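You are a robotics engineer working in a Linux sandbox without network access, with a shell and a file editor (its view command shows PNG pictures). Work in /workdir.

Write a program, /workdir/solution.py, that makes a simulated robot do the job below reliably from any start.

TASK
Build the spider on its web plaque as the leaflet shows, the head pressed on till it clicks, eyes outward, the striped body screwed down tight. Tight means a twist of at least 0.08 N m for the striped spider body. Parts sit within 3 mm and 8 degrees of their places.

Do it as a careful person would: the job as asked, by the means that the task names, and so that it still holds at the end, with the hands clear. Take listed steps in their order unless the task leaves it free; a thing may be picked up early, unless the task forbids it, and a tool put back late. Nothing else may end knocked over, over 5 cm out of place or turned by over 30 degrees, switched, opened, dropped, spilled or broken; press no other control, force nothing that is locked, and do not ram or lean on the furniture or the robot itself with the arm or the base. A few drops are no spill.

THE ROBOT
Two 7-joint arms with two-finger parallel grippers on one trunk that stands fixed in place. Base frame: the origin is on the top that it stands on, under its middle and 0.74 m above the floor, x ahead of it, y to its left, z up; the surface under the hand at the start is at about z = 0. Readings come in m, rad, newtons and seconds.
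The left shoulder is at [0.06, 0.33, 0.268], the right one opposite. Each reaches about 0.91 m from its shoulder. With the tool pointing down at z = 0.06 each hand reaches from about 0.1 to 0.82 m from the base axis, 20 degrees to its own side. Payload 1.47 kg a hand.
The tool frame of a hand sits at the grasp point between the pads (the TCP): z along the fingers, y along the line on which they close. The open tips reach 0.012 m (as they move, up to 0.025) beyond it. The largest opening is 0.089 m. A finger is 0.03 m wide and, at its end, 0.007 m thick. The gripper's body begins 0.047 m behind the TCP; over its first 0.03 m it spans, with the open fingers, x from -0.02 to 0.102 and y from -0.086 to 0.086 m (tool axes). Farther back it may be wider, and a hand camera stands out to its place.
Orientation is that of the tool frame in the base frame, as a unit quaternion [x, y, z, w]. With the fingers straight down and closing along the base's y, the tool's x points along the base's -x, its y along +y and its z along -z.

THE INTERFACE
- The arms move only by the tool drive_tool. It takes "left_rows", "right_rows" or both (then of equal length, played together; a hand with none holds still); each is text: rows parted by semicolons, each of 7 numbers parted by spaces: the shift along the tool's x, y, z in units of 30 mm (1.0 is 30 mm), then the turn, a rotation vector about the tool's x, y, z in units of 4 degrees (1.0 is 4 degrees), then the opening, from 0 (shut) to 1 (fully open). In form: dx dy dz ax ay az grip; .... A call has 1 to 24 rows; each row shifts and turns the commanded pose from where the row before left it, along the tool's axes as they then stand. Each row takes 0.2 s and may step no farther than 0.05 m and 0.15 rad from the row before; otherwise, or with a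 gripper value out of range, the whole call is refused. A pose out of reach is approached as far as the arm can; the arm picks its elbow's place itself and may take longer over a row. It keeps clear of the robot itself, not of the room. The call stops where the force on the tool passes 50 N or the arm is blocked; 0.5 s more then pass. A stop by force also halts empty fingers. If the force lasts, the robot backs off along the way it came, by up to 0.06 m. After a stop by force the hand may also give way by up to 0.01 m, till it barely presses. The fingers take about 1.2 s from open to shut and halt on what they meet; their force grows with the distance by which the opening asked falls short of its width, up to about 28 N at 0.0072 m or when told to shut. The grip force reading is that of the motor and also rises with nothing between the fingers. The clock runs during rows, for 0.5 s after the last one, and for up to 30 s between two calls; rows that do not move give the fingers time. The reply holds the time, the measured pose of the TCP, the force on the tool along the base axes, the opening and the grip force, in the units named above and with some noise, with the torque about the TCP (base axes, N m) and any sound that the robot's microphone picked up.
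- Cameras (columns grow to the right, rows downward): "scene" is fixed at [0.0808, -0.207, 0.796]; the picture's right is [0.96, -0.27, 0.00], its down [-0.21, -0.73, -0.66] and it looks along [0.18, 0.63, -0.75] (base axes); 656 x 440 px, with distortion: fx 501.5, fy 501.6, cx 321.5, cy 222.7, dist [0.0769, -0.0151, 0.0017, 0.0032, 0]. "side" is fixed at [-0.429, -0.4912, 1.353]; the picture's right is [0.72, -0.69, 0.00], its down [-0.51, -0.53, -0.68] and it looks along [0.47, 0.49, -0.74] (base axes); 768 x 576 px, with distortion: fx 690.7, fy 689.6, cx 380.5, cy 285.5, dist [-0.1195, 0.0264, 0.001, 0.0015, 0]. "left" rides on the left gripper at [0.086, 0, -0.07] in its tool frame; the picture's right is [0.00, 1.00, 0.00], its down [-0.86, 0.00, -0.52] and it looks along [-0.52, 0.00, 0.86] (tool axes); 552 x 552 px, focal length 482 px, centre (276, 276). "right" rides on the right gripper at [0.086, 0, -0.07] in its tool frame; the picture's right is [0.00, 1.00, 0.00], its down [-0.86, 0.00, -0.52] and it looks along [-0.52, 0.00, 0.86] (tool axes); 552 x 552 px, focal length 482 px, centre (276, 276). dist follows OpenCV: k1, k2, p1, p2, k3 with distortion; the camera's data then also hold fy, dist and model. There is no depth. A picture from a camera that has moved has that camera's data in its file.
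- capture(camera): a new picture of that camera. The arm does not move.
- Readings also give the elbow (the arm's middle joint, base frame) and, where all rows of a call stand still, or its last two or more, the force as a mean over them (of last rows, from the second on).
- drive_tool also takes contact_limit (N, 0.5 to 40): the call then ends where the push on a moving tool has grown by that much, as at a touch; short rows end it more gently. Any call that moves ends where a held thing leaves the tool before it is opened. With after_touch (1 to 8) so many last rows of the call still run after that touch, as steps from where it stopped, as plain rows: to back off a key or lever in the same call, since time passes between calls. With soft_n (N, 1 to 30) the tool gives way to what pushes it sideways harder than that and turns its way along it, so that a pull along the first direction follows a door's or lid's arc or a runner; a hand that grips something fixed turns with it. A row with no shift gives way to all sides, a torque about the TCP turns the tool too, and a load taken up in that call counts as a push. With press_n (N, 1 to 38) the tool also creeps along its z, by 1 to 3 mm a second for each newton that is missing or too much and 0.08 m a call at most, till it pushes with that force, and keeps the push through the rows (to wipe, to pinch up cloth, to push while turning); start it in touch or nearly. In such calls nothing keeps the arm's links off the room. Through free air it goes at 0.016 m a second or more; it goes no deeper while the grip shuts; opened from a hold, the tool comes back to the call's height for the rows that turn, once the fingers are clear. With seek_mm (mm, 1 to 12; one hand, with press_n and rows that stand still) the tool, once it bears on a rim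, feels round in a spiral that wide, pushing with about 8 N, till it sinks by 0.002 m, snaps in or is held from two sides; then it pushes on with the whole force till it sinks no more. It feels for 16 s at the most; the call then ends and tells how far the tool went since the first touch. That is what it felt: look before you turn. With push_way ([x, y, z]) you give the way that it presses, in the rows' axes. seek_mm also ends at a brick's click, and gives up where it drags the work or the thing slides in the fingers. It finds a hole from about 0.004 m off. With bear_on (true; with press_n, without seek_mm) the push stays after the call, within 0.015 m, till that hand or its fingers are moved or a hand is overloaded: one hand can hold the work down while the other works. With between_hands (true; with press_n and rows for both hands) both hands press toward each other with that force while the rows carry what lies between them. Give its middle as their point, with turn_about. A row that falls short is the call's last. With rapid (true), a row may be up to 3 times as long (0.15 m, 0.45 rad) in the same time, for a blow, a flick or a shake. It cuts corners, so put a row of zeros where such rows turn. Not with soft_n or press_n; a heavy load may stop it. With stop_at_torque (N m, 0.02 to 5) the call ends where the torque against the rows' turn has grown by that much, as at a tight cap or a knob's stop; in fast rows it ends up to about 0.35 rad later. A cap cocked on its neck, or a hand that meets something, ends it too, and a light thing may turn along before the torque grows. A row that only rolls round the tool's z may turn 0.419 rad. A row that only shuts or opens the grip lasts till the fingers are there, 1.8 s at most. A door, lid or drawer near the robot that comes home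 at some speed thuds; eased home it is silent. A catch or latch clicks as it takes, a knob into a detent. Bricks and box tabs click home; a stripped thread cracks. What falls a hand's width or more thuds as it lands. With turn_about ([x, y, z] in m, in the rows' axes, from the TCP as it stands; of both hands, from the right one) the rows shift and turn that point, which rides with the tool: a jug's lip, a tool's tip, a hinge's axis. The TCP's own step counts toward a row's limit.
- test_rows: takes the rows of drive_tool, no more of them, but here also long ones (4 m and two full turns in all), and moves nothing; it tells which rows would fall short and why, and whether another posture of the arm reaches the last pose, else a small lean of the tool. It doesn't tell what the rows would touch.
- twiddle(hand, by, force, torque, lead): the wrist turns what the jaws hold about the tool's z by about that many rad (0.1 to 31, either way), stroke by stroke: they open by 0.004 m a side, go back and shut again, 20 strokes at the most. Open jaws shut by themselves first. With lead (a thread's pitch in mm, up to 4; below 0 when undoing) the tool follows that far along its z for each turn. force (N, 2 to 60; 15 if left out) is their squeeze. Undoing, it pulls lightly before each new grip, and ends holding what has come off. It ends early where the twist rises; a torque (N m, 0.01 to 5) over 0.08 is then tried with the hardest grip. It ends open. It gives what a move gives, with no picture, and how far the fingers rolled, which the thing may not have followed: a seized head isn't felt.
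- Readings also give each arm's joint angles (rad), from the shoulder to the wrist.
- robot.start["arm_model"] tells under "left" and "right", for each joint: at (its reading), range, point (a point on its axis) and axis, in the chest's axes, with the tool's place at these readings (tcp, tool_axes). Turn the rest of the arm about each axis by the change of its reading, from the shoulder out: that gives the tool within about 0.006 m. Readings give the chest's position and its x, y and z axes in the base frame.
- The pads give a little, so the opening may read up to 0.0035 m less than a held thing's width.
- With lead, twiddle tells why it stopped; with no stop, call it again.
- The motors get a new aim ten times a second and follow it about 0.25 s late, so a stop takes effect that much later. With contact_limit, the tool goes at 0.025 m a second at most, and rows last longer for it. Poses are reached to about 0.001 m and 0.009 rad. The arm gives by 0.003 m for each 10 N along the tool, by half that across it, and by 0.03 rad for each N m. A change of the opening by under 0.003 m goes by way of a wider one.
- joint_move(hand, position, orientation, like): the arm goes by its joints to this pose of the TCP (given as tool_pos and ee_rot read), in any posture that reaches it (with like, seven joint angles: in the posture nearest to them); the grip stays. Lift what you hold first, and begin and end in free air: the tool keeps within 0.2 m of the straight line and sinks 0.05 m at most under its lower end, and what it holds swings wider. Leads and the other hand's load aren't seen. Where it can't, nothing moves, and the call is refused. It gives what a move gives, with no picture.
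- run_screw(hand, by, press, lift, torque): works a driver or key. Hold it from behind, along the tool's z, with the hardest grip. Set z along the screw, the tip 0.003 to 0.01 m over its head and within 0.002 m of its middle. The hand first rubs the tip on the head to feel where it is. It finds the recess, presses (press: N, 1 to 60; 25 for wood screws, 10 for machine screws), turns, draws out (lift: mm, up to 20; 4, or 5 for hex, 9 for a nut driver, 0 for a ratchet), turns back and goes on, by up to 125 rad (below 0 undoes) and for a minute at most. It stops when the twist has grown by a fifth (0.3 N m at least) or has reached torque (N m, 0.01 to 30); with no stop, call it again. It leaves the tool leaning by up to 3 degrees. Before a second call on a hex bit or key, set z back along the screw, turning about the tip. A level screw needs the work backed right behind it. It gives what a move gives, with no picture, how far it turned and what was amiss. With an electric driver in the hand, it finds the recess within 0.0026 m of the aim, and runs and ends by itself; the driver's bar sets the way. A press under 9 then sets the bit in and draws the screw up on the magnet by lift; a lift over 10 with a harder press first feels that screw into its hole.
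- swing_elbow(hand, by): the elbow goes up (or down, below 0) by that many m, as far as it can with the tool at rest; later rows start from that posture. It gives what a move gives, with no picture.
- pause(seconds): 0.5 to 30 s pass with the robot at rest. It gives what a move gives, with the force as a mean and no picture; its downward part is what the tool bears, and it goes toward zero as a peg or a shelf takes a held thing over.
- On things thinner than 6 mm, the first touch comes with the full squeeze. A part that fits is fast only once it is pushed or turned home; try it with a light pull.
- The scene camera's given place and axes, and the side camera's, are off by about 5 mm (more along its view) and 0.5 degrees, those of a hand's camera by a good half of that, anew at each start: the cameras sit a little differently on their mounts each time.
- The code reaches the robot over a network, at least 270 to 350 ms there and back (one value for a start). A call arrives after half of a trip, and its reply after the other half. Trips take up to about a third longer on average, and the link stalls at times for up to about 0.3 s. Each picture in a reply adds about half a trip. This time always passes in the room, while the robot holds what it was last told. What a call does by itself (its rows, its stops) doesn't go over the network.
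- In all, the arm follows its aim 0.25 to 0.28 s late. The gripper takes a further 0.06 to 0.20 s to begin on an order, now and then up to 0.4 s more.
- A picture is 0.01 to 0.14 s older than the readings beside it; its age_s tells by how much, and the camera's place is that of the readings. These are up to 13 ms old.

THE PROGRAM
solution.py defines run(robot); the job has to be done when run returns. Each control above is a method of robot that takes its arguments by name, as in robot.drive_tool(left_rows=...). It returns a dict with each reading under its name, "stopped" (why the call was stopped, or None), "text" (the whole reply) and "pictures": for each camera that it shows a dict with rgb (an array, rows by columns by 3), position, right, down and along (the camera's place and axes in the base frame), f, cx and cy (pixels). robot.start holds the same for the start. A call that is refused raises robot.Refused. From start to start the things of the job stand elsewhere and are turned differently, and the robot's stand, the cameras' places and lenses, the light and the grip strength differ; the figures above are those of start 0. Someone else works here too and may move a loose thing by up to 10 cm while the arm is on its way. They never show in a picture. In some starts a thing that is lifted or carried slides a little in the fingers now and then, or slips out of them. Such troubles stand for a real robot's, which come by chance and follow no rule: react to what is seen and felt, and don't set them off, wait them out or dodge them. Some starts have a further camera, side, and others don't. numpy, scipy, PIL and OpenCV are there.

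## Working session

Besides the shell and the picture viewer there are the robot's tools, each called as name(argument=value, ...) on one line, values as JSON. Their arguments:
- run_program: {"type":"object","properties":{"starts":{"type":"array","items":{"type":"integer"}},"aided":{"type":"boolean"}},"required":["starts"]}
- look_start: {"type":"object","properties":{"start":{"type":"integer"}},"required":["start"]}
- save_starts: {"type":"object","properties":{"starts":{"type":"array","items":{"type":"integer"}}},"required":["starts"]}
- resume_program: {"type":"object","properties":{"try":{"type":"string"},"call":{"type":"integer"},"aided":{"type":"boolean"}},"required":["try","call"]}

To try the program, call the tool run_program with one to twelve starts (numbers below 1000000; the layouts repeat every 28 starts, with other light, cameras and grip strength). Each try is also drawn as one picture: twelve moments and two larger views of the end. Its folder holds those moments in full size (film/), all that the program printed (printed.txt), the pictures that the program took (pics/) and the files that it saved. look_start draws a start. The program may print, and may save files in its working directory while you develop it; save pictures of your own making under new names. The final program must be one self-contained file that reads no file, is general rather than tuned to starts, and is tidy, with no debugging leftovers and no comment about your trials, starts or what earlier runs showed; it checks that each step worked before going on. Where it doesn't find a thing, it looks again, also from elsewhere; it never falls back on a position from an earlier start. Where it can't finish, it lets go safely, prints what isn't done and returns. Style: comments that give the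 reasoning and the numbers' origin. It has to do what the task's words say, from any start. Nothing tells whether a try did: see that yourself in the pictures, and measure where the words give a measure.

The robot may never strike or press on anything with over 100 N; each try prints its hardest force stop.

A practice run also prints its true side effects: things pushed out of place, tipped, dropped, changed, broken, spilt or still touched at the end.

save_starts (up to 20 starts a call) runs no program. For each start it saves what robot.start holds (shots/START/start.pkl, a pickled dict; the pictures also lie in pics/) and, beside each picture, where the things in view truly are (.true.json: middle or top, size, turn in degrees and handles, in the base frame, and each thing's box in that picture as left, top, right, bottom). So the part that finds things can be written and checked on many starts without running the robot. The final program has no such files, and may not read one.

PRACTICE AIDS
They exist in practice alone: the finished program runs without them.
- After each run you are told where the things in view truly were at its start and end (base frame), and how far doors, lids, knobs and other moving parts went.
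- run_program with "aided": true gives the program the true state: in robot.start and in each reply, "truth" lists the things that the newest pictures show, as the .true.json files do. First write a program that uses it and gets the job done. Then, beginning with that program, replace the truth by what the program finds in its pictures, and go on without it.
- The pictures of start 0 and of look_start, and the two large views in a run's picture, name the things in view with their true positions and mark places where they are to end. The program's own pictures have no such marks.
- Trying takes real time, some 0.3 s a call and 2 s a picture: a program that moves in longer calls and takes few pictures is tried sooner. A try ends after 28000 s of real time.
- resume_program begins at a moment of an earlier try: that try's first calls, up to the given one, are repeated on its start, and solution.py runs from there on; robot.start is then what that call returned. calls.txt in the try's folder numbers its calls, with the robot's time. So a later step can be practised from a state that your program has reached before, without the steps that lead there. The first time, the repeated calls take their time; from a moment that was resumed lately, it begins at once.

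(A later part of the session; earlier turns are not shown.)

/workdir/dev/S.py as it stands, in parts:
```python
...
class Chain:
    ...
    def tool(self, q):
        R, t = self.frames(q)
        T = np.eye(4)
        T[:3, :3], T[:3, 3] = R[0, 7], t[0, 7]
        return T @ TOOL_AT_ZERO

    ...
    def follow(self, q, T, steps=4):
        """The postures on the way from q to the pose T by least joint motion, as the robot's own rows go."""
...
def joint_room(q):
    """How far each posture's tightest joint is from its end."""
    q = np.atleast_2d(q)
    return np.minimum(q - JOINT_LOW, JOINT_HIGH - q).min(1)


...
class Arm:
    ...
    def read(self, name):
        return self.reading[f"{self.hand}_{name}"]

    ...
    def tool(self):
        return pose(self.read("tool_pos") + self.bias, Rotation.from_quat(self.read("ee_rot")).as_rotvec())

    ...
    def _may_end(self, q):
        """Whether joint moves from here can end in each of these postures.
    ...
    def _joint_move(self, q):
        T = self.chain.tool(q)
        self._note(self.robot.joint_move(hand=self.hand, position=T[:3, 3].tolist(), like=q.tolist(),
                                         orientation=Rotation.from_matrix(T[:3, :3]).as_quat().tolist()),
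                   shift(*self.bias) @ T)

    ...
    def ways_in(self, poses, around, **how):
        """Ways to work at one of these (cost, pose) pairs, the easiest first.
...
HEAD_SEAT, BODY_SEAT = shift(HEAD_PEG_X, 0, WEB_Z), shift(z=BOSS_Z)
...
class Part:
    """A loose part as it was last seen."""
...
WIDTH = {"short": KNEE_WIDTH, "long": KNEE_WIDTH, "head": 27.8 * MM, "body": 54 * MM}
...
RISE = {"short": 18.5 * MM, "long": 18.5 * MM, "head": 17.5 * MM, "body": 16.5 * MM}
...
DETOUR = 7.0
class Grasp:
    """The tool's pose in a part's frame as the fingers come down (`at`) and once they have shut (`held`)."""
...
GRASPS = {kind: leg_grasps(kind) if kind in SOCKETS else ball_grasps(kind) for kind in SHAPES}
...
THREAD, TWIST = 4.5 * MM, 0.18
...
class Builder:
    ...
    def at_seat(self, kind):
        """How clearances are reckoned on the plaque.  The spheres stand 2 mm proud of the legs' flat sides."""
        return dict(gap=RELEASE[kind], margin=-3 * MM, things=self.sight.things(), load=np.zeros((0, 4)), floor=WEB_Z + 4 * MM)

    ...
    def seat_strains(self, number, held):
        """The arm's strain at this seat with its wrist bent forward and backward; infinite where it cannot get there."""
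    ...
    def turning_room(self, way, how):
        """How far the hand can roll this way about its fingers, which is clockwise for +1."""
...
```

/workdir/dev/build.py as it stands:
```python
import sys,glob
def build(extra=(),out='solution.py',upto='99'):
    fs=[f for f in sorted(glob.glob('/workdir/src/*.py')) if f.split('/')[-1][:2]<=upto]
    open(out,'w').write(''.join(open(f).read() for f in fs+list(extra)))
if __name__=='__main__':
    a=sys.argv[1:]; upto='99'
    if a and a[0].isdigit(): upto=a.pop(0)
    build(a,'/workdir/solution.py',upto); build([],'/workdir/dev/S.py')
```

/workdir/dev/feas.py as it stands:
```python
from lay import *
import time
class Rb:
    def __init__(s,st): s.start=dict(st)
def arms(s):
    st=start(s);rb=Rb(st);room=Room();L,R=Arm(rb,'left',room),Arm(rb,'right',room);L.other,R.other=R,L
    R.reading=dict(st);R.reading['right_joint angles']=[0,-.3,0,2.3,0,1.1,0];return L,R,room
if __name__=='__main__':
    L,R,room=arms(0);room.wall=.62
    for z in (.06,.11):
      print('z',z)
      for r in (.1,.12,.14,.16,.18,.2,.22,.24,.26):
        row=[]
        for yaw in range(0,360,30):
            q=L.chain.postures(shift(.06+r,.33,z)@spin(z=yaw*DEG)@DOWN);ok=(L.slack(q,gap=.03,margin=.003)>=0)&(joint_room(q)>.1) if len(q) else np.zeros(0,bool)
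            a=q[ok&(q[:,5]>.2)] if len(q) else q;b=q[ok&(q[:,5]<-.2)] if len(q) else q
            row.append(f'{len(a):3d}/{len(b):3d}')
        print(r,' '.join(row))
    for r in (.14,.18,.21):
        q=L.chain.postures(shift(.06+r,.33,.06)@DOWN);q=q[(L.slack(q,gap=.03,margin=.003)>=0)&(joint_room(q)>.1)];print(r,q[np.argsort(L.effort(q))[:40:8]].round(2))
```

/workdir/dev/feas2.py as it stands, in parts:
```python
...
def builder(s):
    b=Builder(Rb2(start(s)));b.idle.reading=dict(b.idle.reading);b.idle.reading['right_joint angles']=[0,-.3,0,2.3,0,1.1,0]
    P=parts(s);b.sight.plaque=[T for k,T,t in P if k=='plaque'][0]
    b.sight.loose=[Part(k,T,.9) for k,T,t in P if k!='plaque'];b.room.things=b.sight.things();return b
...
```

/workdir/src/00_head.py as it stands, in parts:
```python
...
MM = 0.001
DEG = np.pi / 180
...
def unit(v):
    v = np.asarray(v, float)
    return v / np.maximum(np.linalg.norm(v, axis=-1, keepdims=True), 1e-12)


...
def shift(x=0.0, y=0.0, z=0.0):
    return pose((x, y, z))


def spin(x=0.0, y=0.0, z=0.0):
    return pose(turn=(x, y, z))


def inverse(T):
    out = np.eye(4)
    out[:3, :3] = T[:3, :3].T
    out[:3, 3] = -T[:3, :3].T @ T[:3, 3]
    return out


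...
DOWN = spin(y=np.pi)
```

```bash
cd /workdir && cat > dev/ed.py <<'E'
class F:
    def __init__(s,name): import glob; s.p=glob.glob(f'/workdir/src/{name}*')[0]; s.s=open(s.p).read()
    def rep(s,a,b):
        assert s.s.count(a)==1,(s.s.count(a),a); s.s=s.s.replace(a,b); return s
    def between(s,a,b,new):
        i=s.s.index(a); j=s.s.index(b,i); s.s=s.s[:i]+new+s.s[j:]; return s
    def __enter__(s): return s
    def __exit__(s,t,*a):
        if t is None: open(s.p,'w').write(s.s)
E
python3 - <<'E'
import sys;sys.path.insert(0,'dev')
from ed import F
with F('20') as f:
    f.rep('''    return (4 * np.maximum(0.35 - joint_room(q), 0) + 0.5 * np.abs(q[:, 4]) + 0.3 * np.abs(q[:, 2])
            + 4 * np.maximum(0.5 - np.abs(q[:, 5]), 0) + 2.0 * (q[:, 5] < 0))
''','''    twist, bend = np.abs(q[:, 2]), q[:, 5]
    return (4 * np.maximum(0.35 - joint_room(q), 0) + 0.5 * np.abs(q[:, 4]) + 0.3 * twist
            + 3 * np.maximum(twist - 1, 0) + 4 * np.maximum(0.5 - np.abs(bend), 0) + 2.0 * (bend < 0))
''')
    f.rep('''        self.random = np.random.default_rng(0)
''','''        self.trail = []                   # the postures from which the last joint moves began
        self.random = np.random.default_rng(0)
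''')
    f.between('''        trees = [[[start]], [[goal]]]''','''            if not self._may_end(new)''','''        trees = [[[start]], [[goal]]]
        # The likeliest ways out are to rise from either end, and to go back the way the arm came.
        hints = [[], []]
        for end, height in product((0, 1), (0.05, 0.1, 0.16)):
            raised = self.chain.follow(trees[end][0][0], shift(z=height) @ self.chain.tool(trees[end][0][0]))
            hints[end] += [] if raised is None else [raised[-1]]
        hints[0] += self.trail[::-1]
        for attempt in range(500):
            here, there = trees[attempt % 2], trees[1 - attempt % 2]
            if hints[attempt % 2]:
                sample, stride = hints[attempt % 2].pop(0), np.inf
            else:
                sample = start + (goal - start) * self.random.random() + self.random.normal(0, 0.25 + attempt / 200, 7)
                stride = 0.9
            branch = min(here, key=lambda b: np.linalg.norm(b[-1] - sample))
            step = sample - branch[-1]
            new = branch[-1] + step * min(1, stride / (np.linalg.norm(step) + 1e-9))
''')
    f.rep('''        start = self.q
        try:
            self._joint_move(q)
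''','''        start = self.q
        self.trail = self.trail[-9:] + [start]
        try:
            self._joint_move(q)
''')
with F('60') as f:
    f.between('''        at = middle @ spin(z=yaw * DEG)''','''        else:   ''','''        held = middle @ spin(y=pitch * DEG) @ spin(x=roll * DEG) @ shift(off * MM, 0, RISE[kind]) @ DOWN
        at, cost = spin(z=yaw * DEG) @ held, abs(roll) / 15 + abs(off) / 7
        if kind == "body":                # it is the same all round
            out.append(Grasp(cost, WIDTH[kind], at, held, direct=roll == off == 0 and abs(pitch) <= 30))
''')
with F('70') as f:
    f.rep('''key = 0 if kind == "body" else grasp.held''','''key = grasp.held''')
    f.rep('''(5 if kind == "body" else 40) * DEG''','''40 * DEG''')
    f.rep('''np.full(2, DETOUR + max(''','''np.full(2, DETOUR * (1 + self.detours) + max(''')
    f.rep('''        self.lost = None  ''','''        self.detours = 0                          # how often the present part has been put down and taken anew
        self.lost = None  ''')
    f.rep('''        sight.loose.append(Part(kind, arm.tool @ self.held, 0.6))
''','''        sight.loose.append(Part(kind, arm.tool @ self.held, 0.6))
        self.detours += 1
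''')
    f.rep('''        sight.seated.append(number)
''','''        sight.seated.append(number)
        self.detours = 0
''')
E
python3 dev/build.py
cat > dev/feas3.py <<'E'
# offline: body's seat and screwing
from feas2 import *
for s in map(int,sys.argv[1:]):
    b=builder(s);arm=b.arm;sight=b.sight;sight.loose=[];sight.seated=list(range(9));P0=sight.plaque
    for dr in (0,-.03):
        v=unit(np.r_[P0[:2,3]-[.06,.33],0]);sight.plaque=shift(*dr*v)@P0;sight.seated=list(range(9))
        r=np.hypot(*(sight.plaque[:2,3]-[.06,.33]))
        if r>.27: continue
        st=[(g,b.seat_strains(9,inverse(g.held)).round(1)) for g in GRASPS['body'] if g.direct and np.allclose(g.at,g.held)]
        sight.seated=list(range(10));how=dict(b.at_seat('body'),things=np.zeros((0,4)),margin=5*MM)
        grip=BODY_SEAT@shift(z=THREAD/2+.02+RISE['body'])
        w=next(arm.ways_in([(0,sight.plaque@grip@spin(z=a*DEG)@DOWN) for a in range(0,360,30)],over,**how),None)
        room=None
        if w:
            q=arm.chain.follow(w[0],w[1])[-1];old=arm.reading;arm.reading=dict(old);arm.reading['left_joint angles']=q;arm.reading['left_tool_pos']=w[1][:3,3];arm.reading['left_ee_rot']=Rotation.from_matrix(w[1][:3,:3]).as_quat()
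            room=(round(b.turning_room(-1,how),1),round(b.turning_room(1,how),1));arm.reading=old
        print(s,round(r,3),[tuple(x.tolist()) for g,x in st],w and w[0].round(1),room,flush=True)
E
(python3 dev/feas3.py $(seq 0 2 27) > /tmp/f1.txt 2>&1 &  python3 dev/feas3.py $(seq 1 2 27) > /tmp/f2.txt 2>&1; wait); sort -n /tmp/f1.txt /tmp/f2.txt | cut -c1-200
```

```text
0 0.263 [(0.2, 3.2), (0.2, 3.6), (0.5, inf), (0.2, 3.4), (0.3, 3.2)] [-0.2 -0.6  0.2  2.9  0.2  0.8  2.6] (0.3, 4.8)
2 0.235 [(0.3, 3.3), (0.1, 3.4), (0.7, 4.2), (0.2, 3.4), (0.3, 3.2)] [ 0.1 -0.7  0.   3.   0.   0.9  2.8] (0.0, 0.0)
2 0.265 [(0.2, 3.1), (0.2, 3.6), (0.4, inf), (0.1, 3.4), (0.3, 3.2)] [ 0.1 -0.6  0.1  2.9  0.1  0.8  2.8] (0.0, 4.8)
4 0.265 [(0.3, 3.2), (0.2, 3.7), (0.4, inf), (0.2, 3.4), (0.3, 3.2)] [-0.1 -0.6  0.6  2.9  0.4  0.9  2.7] (0.0, 4.8)
5 0.179 [(0.1, 3.4), (0.6, 3.4), (inf, 3.6), (0.7, 3.4), (0.2, 3.3)] [-0.3 -0.5  0.8  2.7 -2.7 -0.8  2.3] (0.6, 0.9)
5 0.209 [(0.2, 3.3), (0.3, 3.7), (inf, 3.6), (0.5, 3.4), (0.2, 3.3)] None None
6 0.255 [(0.1, 3.2), (0.1, 3.4), (0.5, inf), (0.1, 3.4), (0.2, 3.2)] [ 0.2 -0.6  0.   2.9  0.   0.8  2.8] (0.0, 3.6)
7 0.235 [(0.3, 3.3), (0.2, 3.9), (0.8, 4.2), (0.1, 3.4), (0.3, 3.2)] [-0.3 -0.8  0.5  3.   0.4  1.   2.6] (0.0, 0.0)
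7 0.265 [(0.3, 3.3), (0.2, 3.7), (0.4, inf), (0.2, 3.4), (0.3, 3.2)] [-0.4 -0.7  0.6  2.9  0.5  0.9  2.6] (0.3, 4.8)
9 0.239 [(0.3, 3.3), (0.1, 3.4), (0.7, 4.3), (0.2, 3.4), (0.3, 3.2)] [ 0.1 -0.7  0.1  3.   0.   0.9  2.8] (0.0, 0.0)
9 0.269 [(0.2, 3.2), (0.2, 3.6), (0.3, inf), (0.1, 3.4), (0.3, 3.2)] [ 0.  -0.6  0.1  2.9  0.1  0.8  2.7] (0.0, 4.8)
10 0.27 [(0.2, 3.2), (0.2, 3.7), (0.5, inf), (0.3, 3.4), (0.3, 3.2)] [ 0.1 -0.6  0.4  2.9  0.3  0.8  2.4] (0.6, 4.5)
12 0.182 [(0.0, 3.4), (0.5, 3.7), (inf, 3.6), (0.5, 3.5), (0.4, 3.3)] [-1.2 -0.5  0.8  2.7 -2.7 -0.8  1. ] (2.1, 0.9)
12 0.212 [(0.0, 3.3), (0.1, 3.4), (inf, 3.7), (0.3, 3.4), (0.2, 3.3)] None None
13 0.245 [(0.3, 3.3), (0.1, 3.6), (0.6, 4.4), (0.1, 3.5), (0.2, 3.3)] [-0.3 -0.7  0.   3.   0.   0.9  1.7] (0.0, 0.0)
14 0.235 [(0.3, 3.3), (0.2, 3.4), (0.8, 4.2), (0.1, 3.4), (0.3, 3.3)] [-0.  -0.8  0.5  3.   0.4  1.   2.6] (0.0, 0.0)
14 0.265 [(0.3, 3.2), (0.2, 3.8), (0.6, inf), (0.2, 3.4), (0.3, 3.2)] [-0.2 -0.7  0.7  2.9  0.5  0.9  2.6] (0.3, 4.8)
15 0.194 [(0.2, 3.3), (0.4, 3.4), (inf, 3.6), (0.6, 3.5), (0.2, 3.3)] [-0.8 -0.5  0.9  2.7 -2.7 -0.8  2.2] (0.9, 0.9)
15 0.224 [(0.2, 3.3), (0.1, 3.4), (1.1, inf), (0.3, 3.4), (0.2, 3.3)] None None
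17 0.21 [(0.2, 3.3), (0.2, 3.4), (inf, 3.7), (0.4, 3.4), (0.2, 3.4)] None None
17 0.24 [(0.1, 3.3), (0.1, 3.5), (0.7, 4.3), (0.1, 3.4), (0.2, 3.4)] [-0.8 -0.7  0.   3.   0.   0.9  1.3] (0.0, 0.0)
18 0.265 [(0.4, 3.2), (0.2, 3.4), (0.6, inf), (0.4, 3.4), (0.3, 3.2)] [-0.2 -0.7  0.7  2.9  0.6  0.9  2.6] (0.3, 4.8)
19 0.226 [(0.2, 3.3), (0.1, 3.6), (1.1, inf), (0.1, 3.4), (0.2, 3.2)] None None
19 0.256 [(0.2, 3.2), (0.2, 3.4), (0.5, 6.7), (0.1, 3.4), (0.3, 3.2)] [-0.5 -0.6  0.   2.9  0.   0.8  1.6] (1.5, 4.8)
20 0.265 [(0.2, 3.2), (0.2, 3.4), (0.6, inf), (0.2, 3.4), (0.3, 3.2)] [-0.2 -0.7  0.7  2.9  0.6  0.9  2.6] (0.3, 4.8)
21 0.265 [(0.2, 3.3), (0.2, 3.4), (0.4, inf), (0.2, 3.4), (0.2, 3.2)] [-0.1 -0.6  0.6  2.9  0.4  0.9  2.7] (0.0, 4.8)
22 0.264 [(0.1, 3.2), (0.2, 3.4), (0.5, inf), (0.2, 3.4), (0.3, 3.2)] [ 0.1 -0.6  0.4  2.9  0.3  0.9  2.8] (0.0, 4.5)
24 0.226 [(0.3, 3.3), (0.2, 3.4), (1.1, inf), (0.3, 3.4), (0.3, 3.3)] [-0.3 -0.8  0.4  3.   0.4  1.   2.6] (0.0, 0.0)
24 0.256 [(0.4, 3.3), (0.3, 3.8), (0.5, 6.3), (0.2, 3.4), (0.3, 3.2)] [-0.4 -0.7  0.5  2.9  0.4  0.9  2.6] (0.3, 4.8)
25 0.241 [(0.2, 3.3), (0.1, 3.7), (0.7, 4.3), (0.1, 3.6), (0.3, 3.3)] [-0.3 -0.7  0.   3.   0.   0.9  2.8] (0.0, 0.0)
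26 0.254 [(0.3, 3.3), (0.2, 3.4), (0.8, 6.7), (0.3, 3.4), (0.3, 3.3)] [ 0.1 -0.7  0.6  2.9  0.5  0.9  2.4] (0.3, 2.1)
27 0.252 [(0.3, 3.3), (0.2, 3.6), (0.5, 4.5), (0.2, 3.4), (0.2, 3.3)] [-0.3 -0.6  0.   2.9  0.   0.8  1.8] (1.2, 4.8)
```

```bash
cd /workdir; wc -l src/*.py; cat src/00_head.py src/10_kin.py src/20_arm.py
```

```text
    91 src/00_head.py
    22 src/01_log.py
   213 src/10_kin.py
   309 src/20_arm.py
   214 src/30_fit.py
   130 src/35_parts.py
   248 src/40_find.py
   265 src/50_sight.py
    71 src/60_grasp.py
   482 src/70_build.py
  2045 total
"""Build the toy spider on its web plaque.

All lengths are in metres and all angles in radians unless a name says otherwise.  A pose is a 4 x 4 matrix.
"""
from contextlib import suppress
from itertools import islice, product

import cv2
import numpy as np
from scipy import ndimage
from scipy.optimize import least_squares
from scipy.spatial import ConvexHull
from scipy.spatial.transform import Rotation

MM = 0.001
DEG = np.pi / 180


class Setback(Exception):
    """A step did not work; it may work when tried afresh."""


class Slipped(Setback):
    """What the fingers held is gone."""


class Trouble(Exception):
    """The job cannot go on."""


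def unit(v):
    v = np.asarray(v, float)
    return v / np.maximum(np.linalg.norm(v, axis=-1, keepdims=True), 1e-12)


def wrap(angle):
    return (angle + np.pi) % (2 * np.pi) - np.pi


def pose(position=(0, 0, 0), turn=(0, 0, 0)):
    """The pose with this position and this rotation vector."""
    T = np.eye(4)
    T[:3, :3] = Rotation.from_rotvec(turn).as_matrix()
    T[:3, 3] = position
    return T


def shift(x=0.0, y=0.0, z=0.0):
    return pose((x, y, z))


def spin(x=0.0, y=0.0, z=0.0):
    return pose(turn=(x, y, z))


def inverse(T):
    out = np.eye(4)
    out[:3, :3] = T[:3, :3].T
    out[:3, 3] = -T[:3, :3].T @ T[:3, 3]
    return out


def apply(T, points):
    return np.asarray(points) @ T[:3, :3].T + T[:3, 3]


def turn_of(T):
    return Rotation.from_matrix(T[:3, :3]).as_rotvec()


def gap_between(A, B):
    """Distance and angle between two poses."""
    D = inverse(A) @ B
    return np.linalg.norm(D[:3, 3]), np.linalg.norm(turn_of(D))


def heading(T):
    return np.arctan2(T[1, 0], T[0, 0])


def lean(T):
    """Angle between a pose's z axis and the vertical."""
    return np.arccos(np.clip(T[2, 2], -1, 1))


def upright(x, y, z, yaw):
    return pose((x, y, z), (0, 0, yaw))


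# Fingers straight down, the camera on the -x side and looking toward +x.
DOWN = spin(y=np.pi)


# ---------------------------------------------------------------------------------------------------------------
# The arms: kinematics, shape and clearance
# ---------------------------------------------------------------------------------------------------------------

# robot.start["arm_model"] turned back to zero readings, from the shoulder: the arm then points straight up, and its
# joints turn about z and y by turns.  The left arm is the right one's mirror image, so its z joints count backward.
JOINT_POINTS = np.array([[0, 0, 0], [0, 0, 0], [0, 0, .293], [.0525, 0, .293],
                         [-.025, 0, .6355], [-.025, 0, .6355], [-.101, 0, .7325]])
TOOL_AT_ZERO = pose((-.101, 0, .8824), (0, 0, np.pi))
JOINT_LOW = np.array([-3.054, -2.024, -3.054, -0.052, -3.054, -1.658, -3.054])
JOINT_HIGH = np.array([3.054, 2.059, 3.054, 3.159, 3.054, 3.106, 3.054])
SHOULDER = {"left": np.array([.06, .33, .268]), "right": np.array([.06, -.33, .268])}
SIDE = {"left": 1.0, "right": -1.0}

# The left arm's links at zero readings as capsules (link, end, end, radius), matched to its outline in the fixed
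# cameras' pictures to about 10 mm.  The column (links 0 and 1) is shaped as test_rows has it: the robot keeps its
# hand SELF_MARGIN away from these.
SELF_MARGIN = 12 * MM
LINK_CAPSULES = [
    (0, (.017, 0, -.26), (.017, 0, -.198), .058), (0, (.009, .003, -.19), (.009, .003, -.12), .054),
    (0, (-.05, 0, -.235), (-.08, 0, -.235), .025),
    (1, (.007, 0, -.085), (.006, 0, -.006), .048), (1, (0, -.04, 0), (0, -.04, 0), .048),
    (2, (0, -.08, 0), (0, -.08, .10), .047), (2, (0, -.04, .115), (0, 0, .13), .047),
    (2, (0, 0, .17), (0, 0, .17), .046), (3, (.01, 0, .215), (.0525, -.01, .293), .047),
    (3, (.0525, .04, .293), (.0525, .04, .293), .046), (4, (.0525, .08, .293), (-.02, .075, .39), .044),
    (4, (-.025, .035, .395), (-.025, 0, .40), .044), (4, (-.025, 0, .44), (-.025, 0, .475), .042),
    (5, (-.025, 0, .505), (-.025, 0, .505), .041), (5, (-.025, .04, .54), (-.025, .065, .575), .028),
    (5, (-.025, .065, .605), (-.025, .063, .6355), .033), (6, (-.025, .035, .6355), (-.025, 0, .6355), .04),
    (6, (-.063, 0, .648), (-.063, 0, .648), .042), (6, (-.101, 0, .625), (-.101, 0, .715), .04)]
# The mast between the arms and its foot, in the base frame, from the same pictures.
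MAST_CAPSULES = [((0, 0, .02), (0, 0, .05), .052), ((-.07, 0, .095), (.055, 0, .095), .035),
                 ((0, 0, .1), (-.16, 0, .72), .024), ((-.16, -.04, .8), (-.16, .04, .8), .08)]
# The leaflet is an A3 sheet that leans back on a stand: 0.265 high, so its top is 0.134 behind its foot.
LEAFLET_WIDTH, LEAFLET_HEIGHT, LEAFLET_SLOPE = 0.42, 0.265, 0.134 / 0.265


def beads(a, b, radius, spacing=0.9):
    """A capsule as a row of spheres (x, y, z, radius)."""
    count = int(np.ceil(np.linalg.norm(np.subtract(a, b)) / (spacing * radius))) + 1
    return np.c_[np.linspace(a, b, count), np.full(count, radius)]


def fingertip(gap):
    """How far the tips reach beyond the TCP: 25 mm when nearly shut, 12 mm when open, on the links' arc."""
    return np.interp(gap, [0, .027, .045, .06, .075, .089], [.025, .025, .0238, .0215, .0178, .012])


def hand_spheres(gap):
    """The gripper at this opening as spheres in the tool frame, measured with the other hand's camera."""
    tip = fingertip(gap)
    knuckle_y = np.interp(gap, [0, .027, .089], [.042, .055, .077])
    knuckle_z = np.interp(gap, [0, .027, .089], [-.04, -.046, -.067])
    out = [beads((0, 0, -.17), (0, 0, -.15), .04), beads((.089, 0, -.08), (.089, 0, -.08), .02),
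           beads((.066, 0, -.098), (.04, 0, -.115), .012, 2), beads((-.042, 0, -.092), (-.042, 0, -.106), .021)]
    for s in (-1, 1):
        out += [beads((0, s * .016, -.13), (0, s * .016, -.13), .036), beads((0, s * .022, -.1), (0, s * .022, -.1), .033),
                beads((0, s * .028, -.068), (0, s * .028, -.068), .028),
                beads((0, s * knuckle_y, knuckle_z), (0, s * knuckle_y, knuckle_z), .012),
                beads((0, s * (gap / 2 + .008), tip - .044), (0, s * (gap / 2 + .008), tip - .044), .014)]
        for x in (-.0105, 0, .0105):
            out += [beads((x, s * (gap / 2 + .003), tip - .0045), (x, s * (gap / 2 + .003), tip - .0045), .0048),
                    beads((x * .8, s * (gap / 2 + .006), tip - .015), (x * .8, s * (gap / 2 + .006), tip - .028), .007, 2)]
    return np.vstack(out)


def about(axis, angle):
    """Rotation matrices about z (axis 2) or y (axis 1) for an array of angles."""
    i, j = (0, 1) if axis == 2 else (2, 0)
    R = np.zeros(angle.shape + (3, 3))
    R[..., axis, axis] = 1
    R[..., i, i] = R[..., j, j] = np.cos(angle)
    R[..., j, i] = np.sin(angle)
    R[..., i, j] = -R[..., j, i]
    return R


class Chain:
    """Kinematics of one arm, for many postures at once."""

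    def __init__(self, hand):
        self.shoulder = SHOULDER[hand]
        self.signs = np.array([-SIDE[hand], 1] * 3 + [-SIDE[hand]])
        rows = [(*bead, k) for k, a, b, r in LINK_CAPSULES for bead in beads(a, b, r, 0.5 if k < 3 else 0.9)]
        foot = [(.05 * np.cos(a), .05 * np.sin(a), -.268, .013, 0) for a in np.arange(16) * np.pi / 8]
        self.links = np.array(foot + rows) * [1, SIDE[hand], 1, 1, 1]

    def frames(self, q):
        """Rotation and shift of links 0 to 7 away from their places at zero readings."""
        q = np.atleast_2d(q) * self.signs
        R, t = [np.tile(np.eye(3), (len(q), 1, 1))], [np.tile(self.shoulder, (len(q), 1))]
        for i, point in enumerate(JOINT_POINTS):
            R.append(R[-1] @ about(1 if i % 2 else 2, q[:, i]))
            t.append(t[-1] + (R[-2] - R[-1]) @ point)
        return np.stack(R, 1), np.stack(t, 1)

    def tool(self, q):
        R, t = self.frames(q)
        T = np.eye(4)
        T[:3, :3], T[:3, 3] = R[0, 7], t[0, 7]
        return T @ TOOL_AT_ZERO

    def spheres(self, q, in_hand):
        """Centres, radii and link numbers of the arm's spheres and of those given in the tool frame."""
        R, t = self.frames(q)
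        table = np.vstack([self.links, np.c_[apply(TOOL_AT_ZERO, in_hand[:, :3]), in_hand[:, 3], np.full(len(in_hand), 7)]])
        link = table[:, 4].astype(int)
        centres = [table[link == k, :3] @ R[:, k].transpose(0, 2, 1) + t[:, k, None] for k in range(8)]
        return np.concatenate(centres, 1), table[:, 3], link

    def postures(self, T, rolls=None):
        """All postures that reach T, for a list of angles of joint 7.

        Joint 7 fixes the wrist's centre and joint 6's axis.  The wrist's distance from the shoulder gives the elbow's
        bend.  The forearm lies on a cone round that line and is square to joint 6's axis: two ways at most.  The
        shoulder has two ways to hold each of them.
        """
        rolls = np.arange(-3.0, 3.01, 0.04) if rolls is None else np.atleast_1d(rolls)
        R7 = T[:3, :3] @ TOOL_AT_ZERO[:3, :3].T
        R6 = R7 @ about(2, -rolls * self.signs[6])
        flange = T[:3, 3] + R7 @ (JOINT_POINTS[6] - TOOL_AT_ZERO[:3, 3])
        wrist = flange + R6 @ (JOINT_POINTS[5] - JOINT_POINTS[6]) - self.shoulder
        upper, fore = JOINT_POINTS[3], JOINT_POINTS[4] - JOINT_POINTS[3]
        a, b = np.linalg.norm(upper), np.linalg.norm(fore)
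        bend = (np.sum(wrist ** 2, 1) - a * a - b * b) / (2 * a * b)
        q4 = np.arccos(np.clip(bend, -1, 1)) + np.arctan2(upper[0], upper[2]) - np.arctan2(fore[0], fore[2])
        R34 = about(1, q4)
        line = unit(np.einsum("nji,j->ni", R34, upper) + fore)          # shoulder to wrist, in link 4's axes
        u, axis6 = unit(wrist), R6[:, :, 1]
        along = np.sum(axis6 * u, 1)
        e1 = unit(axis6 - along[:, None] * u)
        e2 = np.cross(u, e1)
        c = -line[:, 2] * along / np.maximum(np.abs(line[:, 0]) * np.sqrt(np.maximum(1 - along ** 2, 0)), 1e-9)
        valid = (np.abs(bend) <= 1) & (np.abs(c) <= 1)
        out = []
        for way in (-1, 1):
            side = c[:, None] * e1 + way * np.sqrt(np.maximum(1 - c * c, 0))[:, None] * e2
            z4 = line[:, 2:] * u + np.abs(line[:, :1]) * side
            x4 = unit((u - line[:, 2:] * z4) * np.sign(line[:, :1]))
            R4 = np.stack([x4, np.cross(z4, x4), z4], 2)
            W, S = R4.transpose(0, 2, 1) @ R6, R4 @ R34.transpose(0, 2, 1)
            q5, q6 = np.arctan2(-W[:, 0, 1], W[:, 1, 1]), np.arctan2(-W[:, 2, 0], W[:, 2, 2])
            for s in (-1, 1):
                q = np.c_[np.arctan2(s * S[:, 1, 2], s * S[:, 0, 2]), s * np.arccos(np.clip(S[:, 2, 2], -1, 1)),
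                          np.arctan2(s * S[:, 2, 1], -s * S[:, 2, 0]), q4, q5, q6, rolls * self.signs[6]]
                out.append((q * self.signs)[valid])
        q = np.vstack(out)
        return q[joint_room(q) > 0]

    def follow(self, q, T, steps=4):
        """The postures on the way from q to the pose T by least joint motion, as the robot's own rows go."""
        q, way = np.array(q, float), []
        start = self.tool(q)
        D = inverse(start) @ T
        for k in range(1, steps + 1):
            aim = start @ pose(D[:3, 3] * k / steps, turn_of(D) * k / steps)
            for _ in range(3):
                R, t = self.frames(q)
                now = self.tool(q)
                axes = np.array([R[0, i][:, 1 if i % 2 else 2] for i in range(7)]) * self.signs[:, None]
                points = np.einsum("nij,nj->ni", R[0, :7], JOINT_POINTS) + t[0, :7]
                J = np.c_[np.cross(axes, now[:3, 3] - points), 0.3 * axes].T
                error = np.r_[aim[:3, 3] - now[:3, 3], 0.3 * turn_of(aim @ inverse(now))]
                q = q + J.T @ np.linalg.solve(J @ J.T + 1e-5 * np.eye(6), error)
            way.append(q)
        return np.array(way) if gap_between(self.tool(q), T)[0] < MM else None


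def joint_room(q):
    """How far each posture's tightest joint is from its end."""
    q = np.atleast_2d(q)
    return np.minimum(q - JOINT_LOW, JOINT_HIGH - q).min(1)


def nearest(centres, radii, others, other_radii):
    """Least distance between two sets of spheres, for each posture."""
    square = (np.sum(centres ** 2, -1)[..., None] + np.sum(others ** 2, -1)[..., None, :]
              - 2 * centres @ np.swapaxes(others, -1, -2))
    return (np.sqrt(np.maximum(square, 0)) - radii[:, None] - np.asarray(other_radii)).min((1, 2))


class Room:
    """What an arm has to keep clear of, as far as it has been seen."""

    def __init__(self):
        self.wall = np.inf            # y of the wall at the table's left end
        self.front = np.inf           # x of the wall behind the leaflets
        self.leaflets = []            # poses: the middle of the lower edge, with x pointing behind the sheet
        self.things = np.zeros((0, 4))
        self.mast = np.vstack([beads(a, b, r) for a, b, r in MAST_CAPSULES])

    def free(self, points):
        """How far each point is from the walls and the leaflets."""
        d = np.minimum(self.wall - points[..., 1], self.front - points[..., 0])
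        for leaflet in self.leaflets:
            x, y, z = np.moveaxis(apply(inverse(leaflet), points), -1, 0)
            ahead = np.maximum((LEAFLET_SLOPE * z - x) / np.hypot(1, LEAFLET_SLOPE), z - LEAFLET_HEIGHT)
            beside = np.abs(y) - LEAFLET_WIDTH / 2
            d = np.minimum(d, np.where((ahead > 0) & (beside > 0), np.hypot(ahead, beside), np.maximum(ahead, beside)))
        return d

    def distance(self, centres, radii, floor=0.0):
        """For each posture, the spheres' least distance from a level floor and from the rest, which is known to 5 mm."""
        return (np.minimum(self.free(centres) - 5 * MM, centres[..., 2] - floor) - radii).min(-1)

    def hides(self, eye, points):
        """Whether a wall, a leaflet or the robot's foot stands between the eye and each point."""
        way = np.linspace(np.broadcast_to(eye, np.shape(points)), points, 30)
        hidden = self.free(way) < 0
        for x, y, top in [(0, 0, 0.12)] + list(SHOULDER.values()):
            hidden |= (np.hypot(way[..., 0] - x, way[..., 1] - y) < 0.055) & (way[..., 2] < top + 0.05)
        return hidden.any(0)


# ---------------------------------------------------------------------------------------------------------------
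# Moving an arm
# ---------------------------------------------------------------------------------------------------------------

FULL_GAP = 0.089
ROW_SHIFT, ROW_TURN = 0.03, 4 * DEG
# The hand camera as given: it looks 31 degrees off the fingers.  Its x is the picture's right, its z the view.
CAMERA_MOUNT = shift(0.086, 0, -0.07) @ spin(y=-np.arctan2(0.517, 0.856)) @ spin(z=np.pi / 2)
# Joint moves do not end with the wrist (joint 6) nearly straight, nor pass through straight with a thing in the hand.
BENT = 0.22
# Nothing on the table stands higher than this, but for the spider's body once it is on.
< truncated lines 330-342 >
...""One arm: plans its way round the room by joint moves, and makes short straight moves by rows."""

    def __init__(self, robot, hand, room):
        self.robot, self.hand, self.room = robot, hand, room
        self.chain = Chain(hand)
        self.other = None                 # the other Arm
        self.reading = robot.start
        self.halted = False               # whether the last call was stopped or fell short
        self.bias = np.zeros(3)           # where the hand camera's data put the tool, less where its reading does
        self.aim = self.tool              # rows go on from the commanded pose, which may be some mm off the measured
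        self.opening = 1.0
        self.load = np.zeros((0, 4))      # what it holds, as spheres in the tool frame
        self.least_gap = -np.inf          # with the fingers nearer than this, the load is gone
        self.trail = []                   # the postures from which the last joint moves began
        self.random = np.random.default_rng(0)

    def read(self, name):
        return self.reading[f"{self.hand}_{name}"]

    @property
    def q(self):
        return np.array(self.read("joint angles"))

    @property
    def tool(self):
        return pose(self.read("tool_pos") + self.bias, Rotation.from_quat(self.read("ee_rot")).as_rotvec())

    def anchor(self, seen):
        """Take the tool to be where the latest picture has it: the two differ by about 1 mm, as the posture has it."""
        change = seen[:3, 3] - self.tool[:3, 3]
        self.bias = self.bias + change
        self.aim = shift(*change) @ self.aim

    @property
    def gap(self):
        return self.read("finger_gap")

    @property
    def force(self):
        return np.array(self.read("force"))

    def slack(self, q, gap=None, margin=10 * MM, things=None, load=None, floor=0.0):
        """For each posture, how much clearance is left over; below zero it comes too near to something.

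        The hand needs `margin`.  The links need 22 mm from the room: their shapes are only known to about 10 mm, and
        a joint move leaves the elbow about as far from where it was asked to be.
        """
        q = np.atleast_2d(q)
        if len(q) > 300:
            return np.concatenate([self.slack(q[i:i + 300], gap, margin, things, load, floor)
                                   for i in range(0, len(q), 300)])
        things = self.room.things if things is None else things
        in_hand = np.vstack([hand_spheres(self.gap if gap is None else gap), self.load if load is None else load])
        centres, radii, link = self.chain.spheres(q, in_hand)

        def of(*links):
            chosen = np.isin(link, links)
            return centres[:, chosen], radii[chosen]

        theirs, their_radii, _ = self.other.chain.spheres(self.other.q, hand_spheres(self.other.gap))
        robot = np.vstack([self.room.mast, np.c_[theirs[0], their_radii]])
        own = SELF_MARGIN + max(0.6 * margin, 1.5 * MM)
        left = [self.room.distance(*of(7), floor) - margin, self.room.distance(*of(6), 0.07) - max(margin, 8 * MM),
                self.room.distance(*of(2, 3, 4, 5), 0.07) - 22 * MM,
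                nearest(*of(2, 3, 4, 5, 6, 7), robot[:, :3], robot[:, 3]) - 20 * MM,
                nearest(*of(6, 7), *of(0, 1, 2)) - own, nearest(*of(5), *of(0, 1, 2)) - own - 12 * MM,
                nearest(*of(7), *of(3, 4, 5)) - own - 8 * MM, 0.3 * (joint_room(q) - 0.06)]
        if len(things):
            left.append(nearest(*of(7), things[:, :3], things[:, 3]) - margin)
        return np.min(left, 0)

    def _may_end(self, q):
        """Whether joint moves from here can end in each of these postures.

        The robot keeps to the posture that it is given only with the elbow high, and with joints 1 and 3 out of line.
        """
        tilt, twist, bend = q[..., 1], np.abs(q[..., 2]), q[..., 5]
        kept = (tilt > 0.25 * twist - 0.95) & (tilt < 1.3 - 0.25 * twist) & ((np.abs(tilt) > 0.07) | (twist < 0.7))
        return kept & (np.abs(bend) > BENT) & ((bend * self.q[5] > 0) | (len(self.load) == 0))

    def _clear(self, a, b, ends, **how):
        """Whether the straight way in joint space is clear.  Near the way's two ends the hand may be closer to things."""
        way = np.linspace(a, b, int(np.abs(b - a).max() / 0.025) + 2)
        need = np.zeros(len(way))
        for end, spare in ends:
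            need = np.minimum(need, spare + 0.03 * np.abs(way - end).max(1))
        coarse = slice(None, None, 6)
        return np.all(self.slack(way[coarse], **how) >= need[coarse]) and np.all(self.slack(way, **how) >= need)

    def route(self, goal, **how):
        """Postures to pass on the way to the goal (two trees grown toward each other), or None."""
        start = self.q
        ends = [(q, min(self.slack(q, **how)[0], 0) - MM) for q in (start, goal)]
        if self._clear(start, goal, ends, **how):
            return [goal]
        trees = [[[start]], [[goal]]]
        # The likeliest ways out are to rise from either end, and to go back the way the arm came.
        hints = [[], []]
        for end, height in product((0, 1), (0.05, 0.1, 0.16)):
            raised = self.chain.follow(trees[end][0][0], shift(z=height) @ self.chain.tool(trees[end][0][0]))
            hints[end] += [] if raised is None else [raised[-1]]
        hints[0] += self.trail[::-1]
        for attempt in range(500):
            here, there = trees[attempt % 2], trees[1 - attempt % 2]
            if hints[attempt % 2]:
                sample, stride = hints[attempt % 2].pop(0), np.inf
            else:
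                sample = start + (goal - start) * self.random.random() + self.random.normal(0, 0.25 + attempt / 200, 7)
                stride = 0.9
            branch = min(here, key=lambda b: np.linalg.norm(b[-1] - sample))
            step = sample - branch[-1]
            new = branch[-1] + step * min(1, stride / (np.linalg.norm(step) + 1e-9))
            if not self._may_end(new) or self.slack(new, **how)[0] < 0 or not self._clear(branch[-1], new, ends, **how):
                continue
            here.append(branch + [new])
            for twig in sorted(there, key=lambda b: np.linalg.norm(b[-1] - new))[:2]:
                if self._clear(new, twig[-1], ends, **how):
                    way = here[-1] + twig[::-1]
                    return self._shortened(way if attempt % 2 == 0 else way[::-1], ends, **how)
        return None

    def _shortened(self, way, ends, **how):
        out, i = [], 0
        while i < len(way) - 1:
            i = next(j for j in range(len(way) - 1, i, -1) if j == i + 1 or self._clear(way[i], way[j], ends, **how))
            out.append(way[i])
        return out

    def _pieces(self, a, b):
        """Cut a stretch up till joint_move takes it.

        The tool may stray 0.2 m from the line and sink 0.05 m, and what it holds has to turn by about the shortest way.
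        """
        way = np.linspace(a, b, 13)
        tools = [self.chain.tool(q) for q in way]
        at = np.array([T[:3, 3] for T in tools])
        stray = np.linalg.norm(at - np.linspace(at[0], at[-1], 13), axis=1).max()
        swing = gap_between(tools[0] @ pose(turn=turn_of(inverse(tools[0]) @ tools[-1]) / 2), tools[6])[1]
        if stray < 0.13 and at[:, 2].min() > min(at[0, 2], at[-1, 2]) - 0.035 and (swing < 0.3 or len(self.load) == 0):
            return [b]
        cut = min(way[2:-2], key=lambda q: np.linalg.norm(2 * q - a - b) + 100 * max(BENT - abs(q[5]), 0)
                  + 10 * (not self._may_end(q)))
        return self._pieces(a, cut) + self._pieces(cut, b)

    def _joint_move(self, q):
        T = self.chain.tool(q)
        self._note(self.robot.joint_move(hand=self.hand, position=T[:3, 3].tolist(), like=q.tolist(),
                                         orientation=Rotation.from_matrix(T[:3, :3]).as_quat().tolist()),
                   shift(*self.bias) @ T)

    def _stride(self, q, floor):
        """One joint move.  Close to the column the robot refuses these, but rows along the same way may do."""
        start = self.q
        self.trail = self.trail[-9:] + [start]
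        try:
            self._joint_move(q)
        except self.robot.Refused:
            way, at = np.linspace(self.q, q, int(np.abs(q - self.q).max() / 0.4) + 2)[1:], self.q
            stations = [shift(*self.bias) @ self.chain.tool(w) for w in way]
            for T in stations:
                at = at if at is None else self.clear_to(T, at, margin=3 * MM, floor=floor - 0.012)
            log("refused", self.q, q.round(2), self.slack(q), "rows:", at)
            return at is not None and all(self.move(T) for T in stations) and gap_between(self.tool, T)[0] < 0.01
        if self.reading["stopped"]:       # it has met something: go back a little the way it came
            with suppress(self.robot.Refused):
                self._joint_move(self.q + (start - self.q) * min(1, 0.25 / (np.abs(start - self.q).max() + 1e-6)))
            raise Setback("the arm met something on its way")
        return not self.halted

    def travel(self, goal, floor=TRAVEL_FLOOR):
        """Bring the tool to where this posture has it.  False if there is no clear way or the robot does not take it."""
        for _ in range(3):
            way = self.route(goal, margin=12 * MM, floor=floor)
            if way is None:
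                log("no route", self.q, goal.round(2))
                return False
            stops = [q for a, b in zip([self.q] + way, way) for q in self._pieces(a, b)]
            for q in stops:
                if not self._stride(q, floor):
                    return False
                if q is not stops[-1] and np.abs(self.q - q).max() > 0.15:
                    log("other posture", self.q, q.round(2))
                    break                 # the robot took another posture, so the rest of the way is planned anew
            else:
                return True
        return False

    def options(self, poses, count=4, **how):
        """The easiest few clear postures, unlike each other, for any of these poses, as (posture, pose) pairs.

        Each pose comes with a cost, or with two: for a wrist that is bent forward and one that is bent backward.
        """
        sets = [self.chain.postures(shift(*-self.bias) @ T) for _, T in poses]
        q, which = np.vstack(sets + [np.zeros((0, 7))]), np.repeat(np.arange(len(sets)), [len(s) for s in sets])
        cost = np.linalg.norm((q - self.q) * [1, 1, .7, 1, .7, .7, .25], axis=1) + strain(q)
        cost += np.array([np.broadcast_to(extra, 2) for extra, _ in poses]).reshape(-1, 2)[which, (q[:, 5] < 0) * 1]
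        cost[~self._may_end(q)] = np.inf
        order = np.argsort(cost)[:np.isfinite(cost).sum()]
        out = []
        for first in range(0, len(order), 120):
            batch = order[first:first + 120]
            slack = self.slack(q[batch], **how)
            for i in batch[slack >= 0][np.argsort((cost[batch] + 80 * np.maximum(0.012 - slack, 0))[slack >= 0])]:
                if all(np.abs(q[i] - other).max() > 0.4 for other, _ in out):
                    out.append((q[i], poses[which[i]][1]))
                if len(out) == count:
                    return out
        return out

    def go(self, poses, floor=TRAVEL_FLOOR):
        """Go to whichever of these (cost, pose) pairs is easiest.  Returns the pose, or None."""
        return next((T for q, T in self.options(poses, margin=12 * MM, floor=floor) if self.travel(q, floor)), None)

    def clear_to(self, T, q=None, spare=0.0, **how):
        """The posture at T if the rows from the posture q (or from here) to T are clear, else None."""
        way = self.chain.follow(self.q if q is None else q, shift(*-self.bias) @ T)
        return way[-1] if way is not None and self.slack(way, **how).min() >= -spare else None

    def ways_in(self, poses, around, **how):
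        """Ways to work at one of these (cost, pose) pairs, the easiest first.

        `around` gives for a pose those from which the hand comes and to which it leaves by rows.  Each way is the
        posture at the first of these, and the pose.
        """
        poses = sorted(poses, key=lambda p: np.min(p[0] + np.array([0, 2])))
        for first in range(0, len(poses), 12):
            for q, T in self.options(poses[first:first + 12], count=6, **how):
                ends = [self.clear_to(other, q, **how) for other in around(T)]
                if all(end is not None for end in ends) and ends[0][5] * q[5] > 0 and self._may_end(ends[0]):
                    yield ends[0], T

    def enter(self, poses, around, **how):
        """Go to where one of these ways begins.  Gives its pose, or None."""
        ways = islice(self.ways_in(poses, around, **how), 6)
        return next((T for q, T in ways if self.travel(q) and self.clear_to(T, spare=4 * MM, **how) is not None), None)

    def _note(self, reply, aim=None):
        self.reading = reply
        self.halted = bool(reply["stopped"]) or "out of reach" in reply["text"]
        self.aim = self.tool if aim is None or self.halted else aim
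        log_reply(reply, self)  # log
        if self.gap < self.least_gap:
            raise Slipped("it slipped out of the fingers")
        return reply

    def rows(self, T, step=0.03, turn=0.12):
        D = inverse(self.aim) @ T
        count = int(max(np.linalg.norm(D[:3, 3]) / step, np.linalg.norm(turn_of(D)) / turn, 0.01) - 1e-6) + 1
        count = min(count, 22)
        part = turn_of(D) / count
        return [np.r_[spin(*(part * k))[:3, :3].T @ D[:3, 3] / count / ROW_SHIFT, part / ROW_TURN, self.opening]
                for k in range(count)]

    def _text(self, rows):
        return {f"{self.hand}_rows": "; ".join(" ".join(f"{v:.5f}" for v in row) for row in rows)}

    def drive(self, rows, aim=None, **how):
        return self._note(self.robot.drive_tool(**self._text(rows), **how), aim)

    def still(self, count=1):
        return [np.r_[np.zeros(6), self.opening]] * count

    def move(self, T, step=0.03, **how):
        """Straight to T.  True if nothing stopped it."""
        self.drive(self.rows(T, step), T, **how)
        return not self.halted

    def settle(self, T, within=0.6 * MM, tries=2):
        """Bring the measured pose onto T.  The joints move in steps of 0.1 degrees, so it can take a few nudges."""
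        for attempt in range(tries):
            error = T @ inverse(self.tool)
            miss = T[:3, 3] - self.tool[:3, 3]
            if np.linalg.norm(miss * [1, 1, 0.4]) < within and np.linalg.norm(turn_of(error)) < 0.5 * DEG:
                return True
            gain = 1.0 if attempt == 0 else 0.7
            aim = spin(*(gain * turn_of(error))) @ self.aim
            aim[:3, 3] = self.aim[:3, 3] + gain * miss
            if not self.move(aim):
                break
        return False

    def grip(self, gap):
        self.opening = float(np.clip(gap / FULL_GAP, 0, 1))
        return self.drive(self.still(), self.aim)
```

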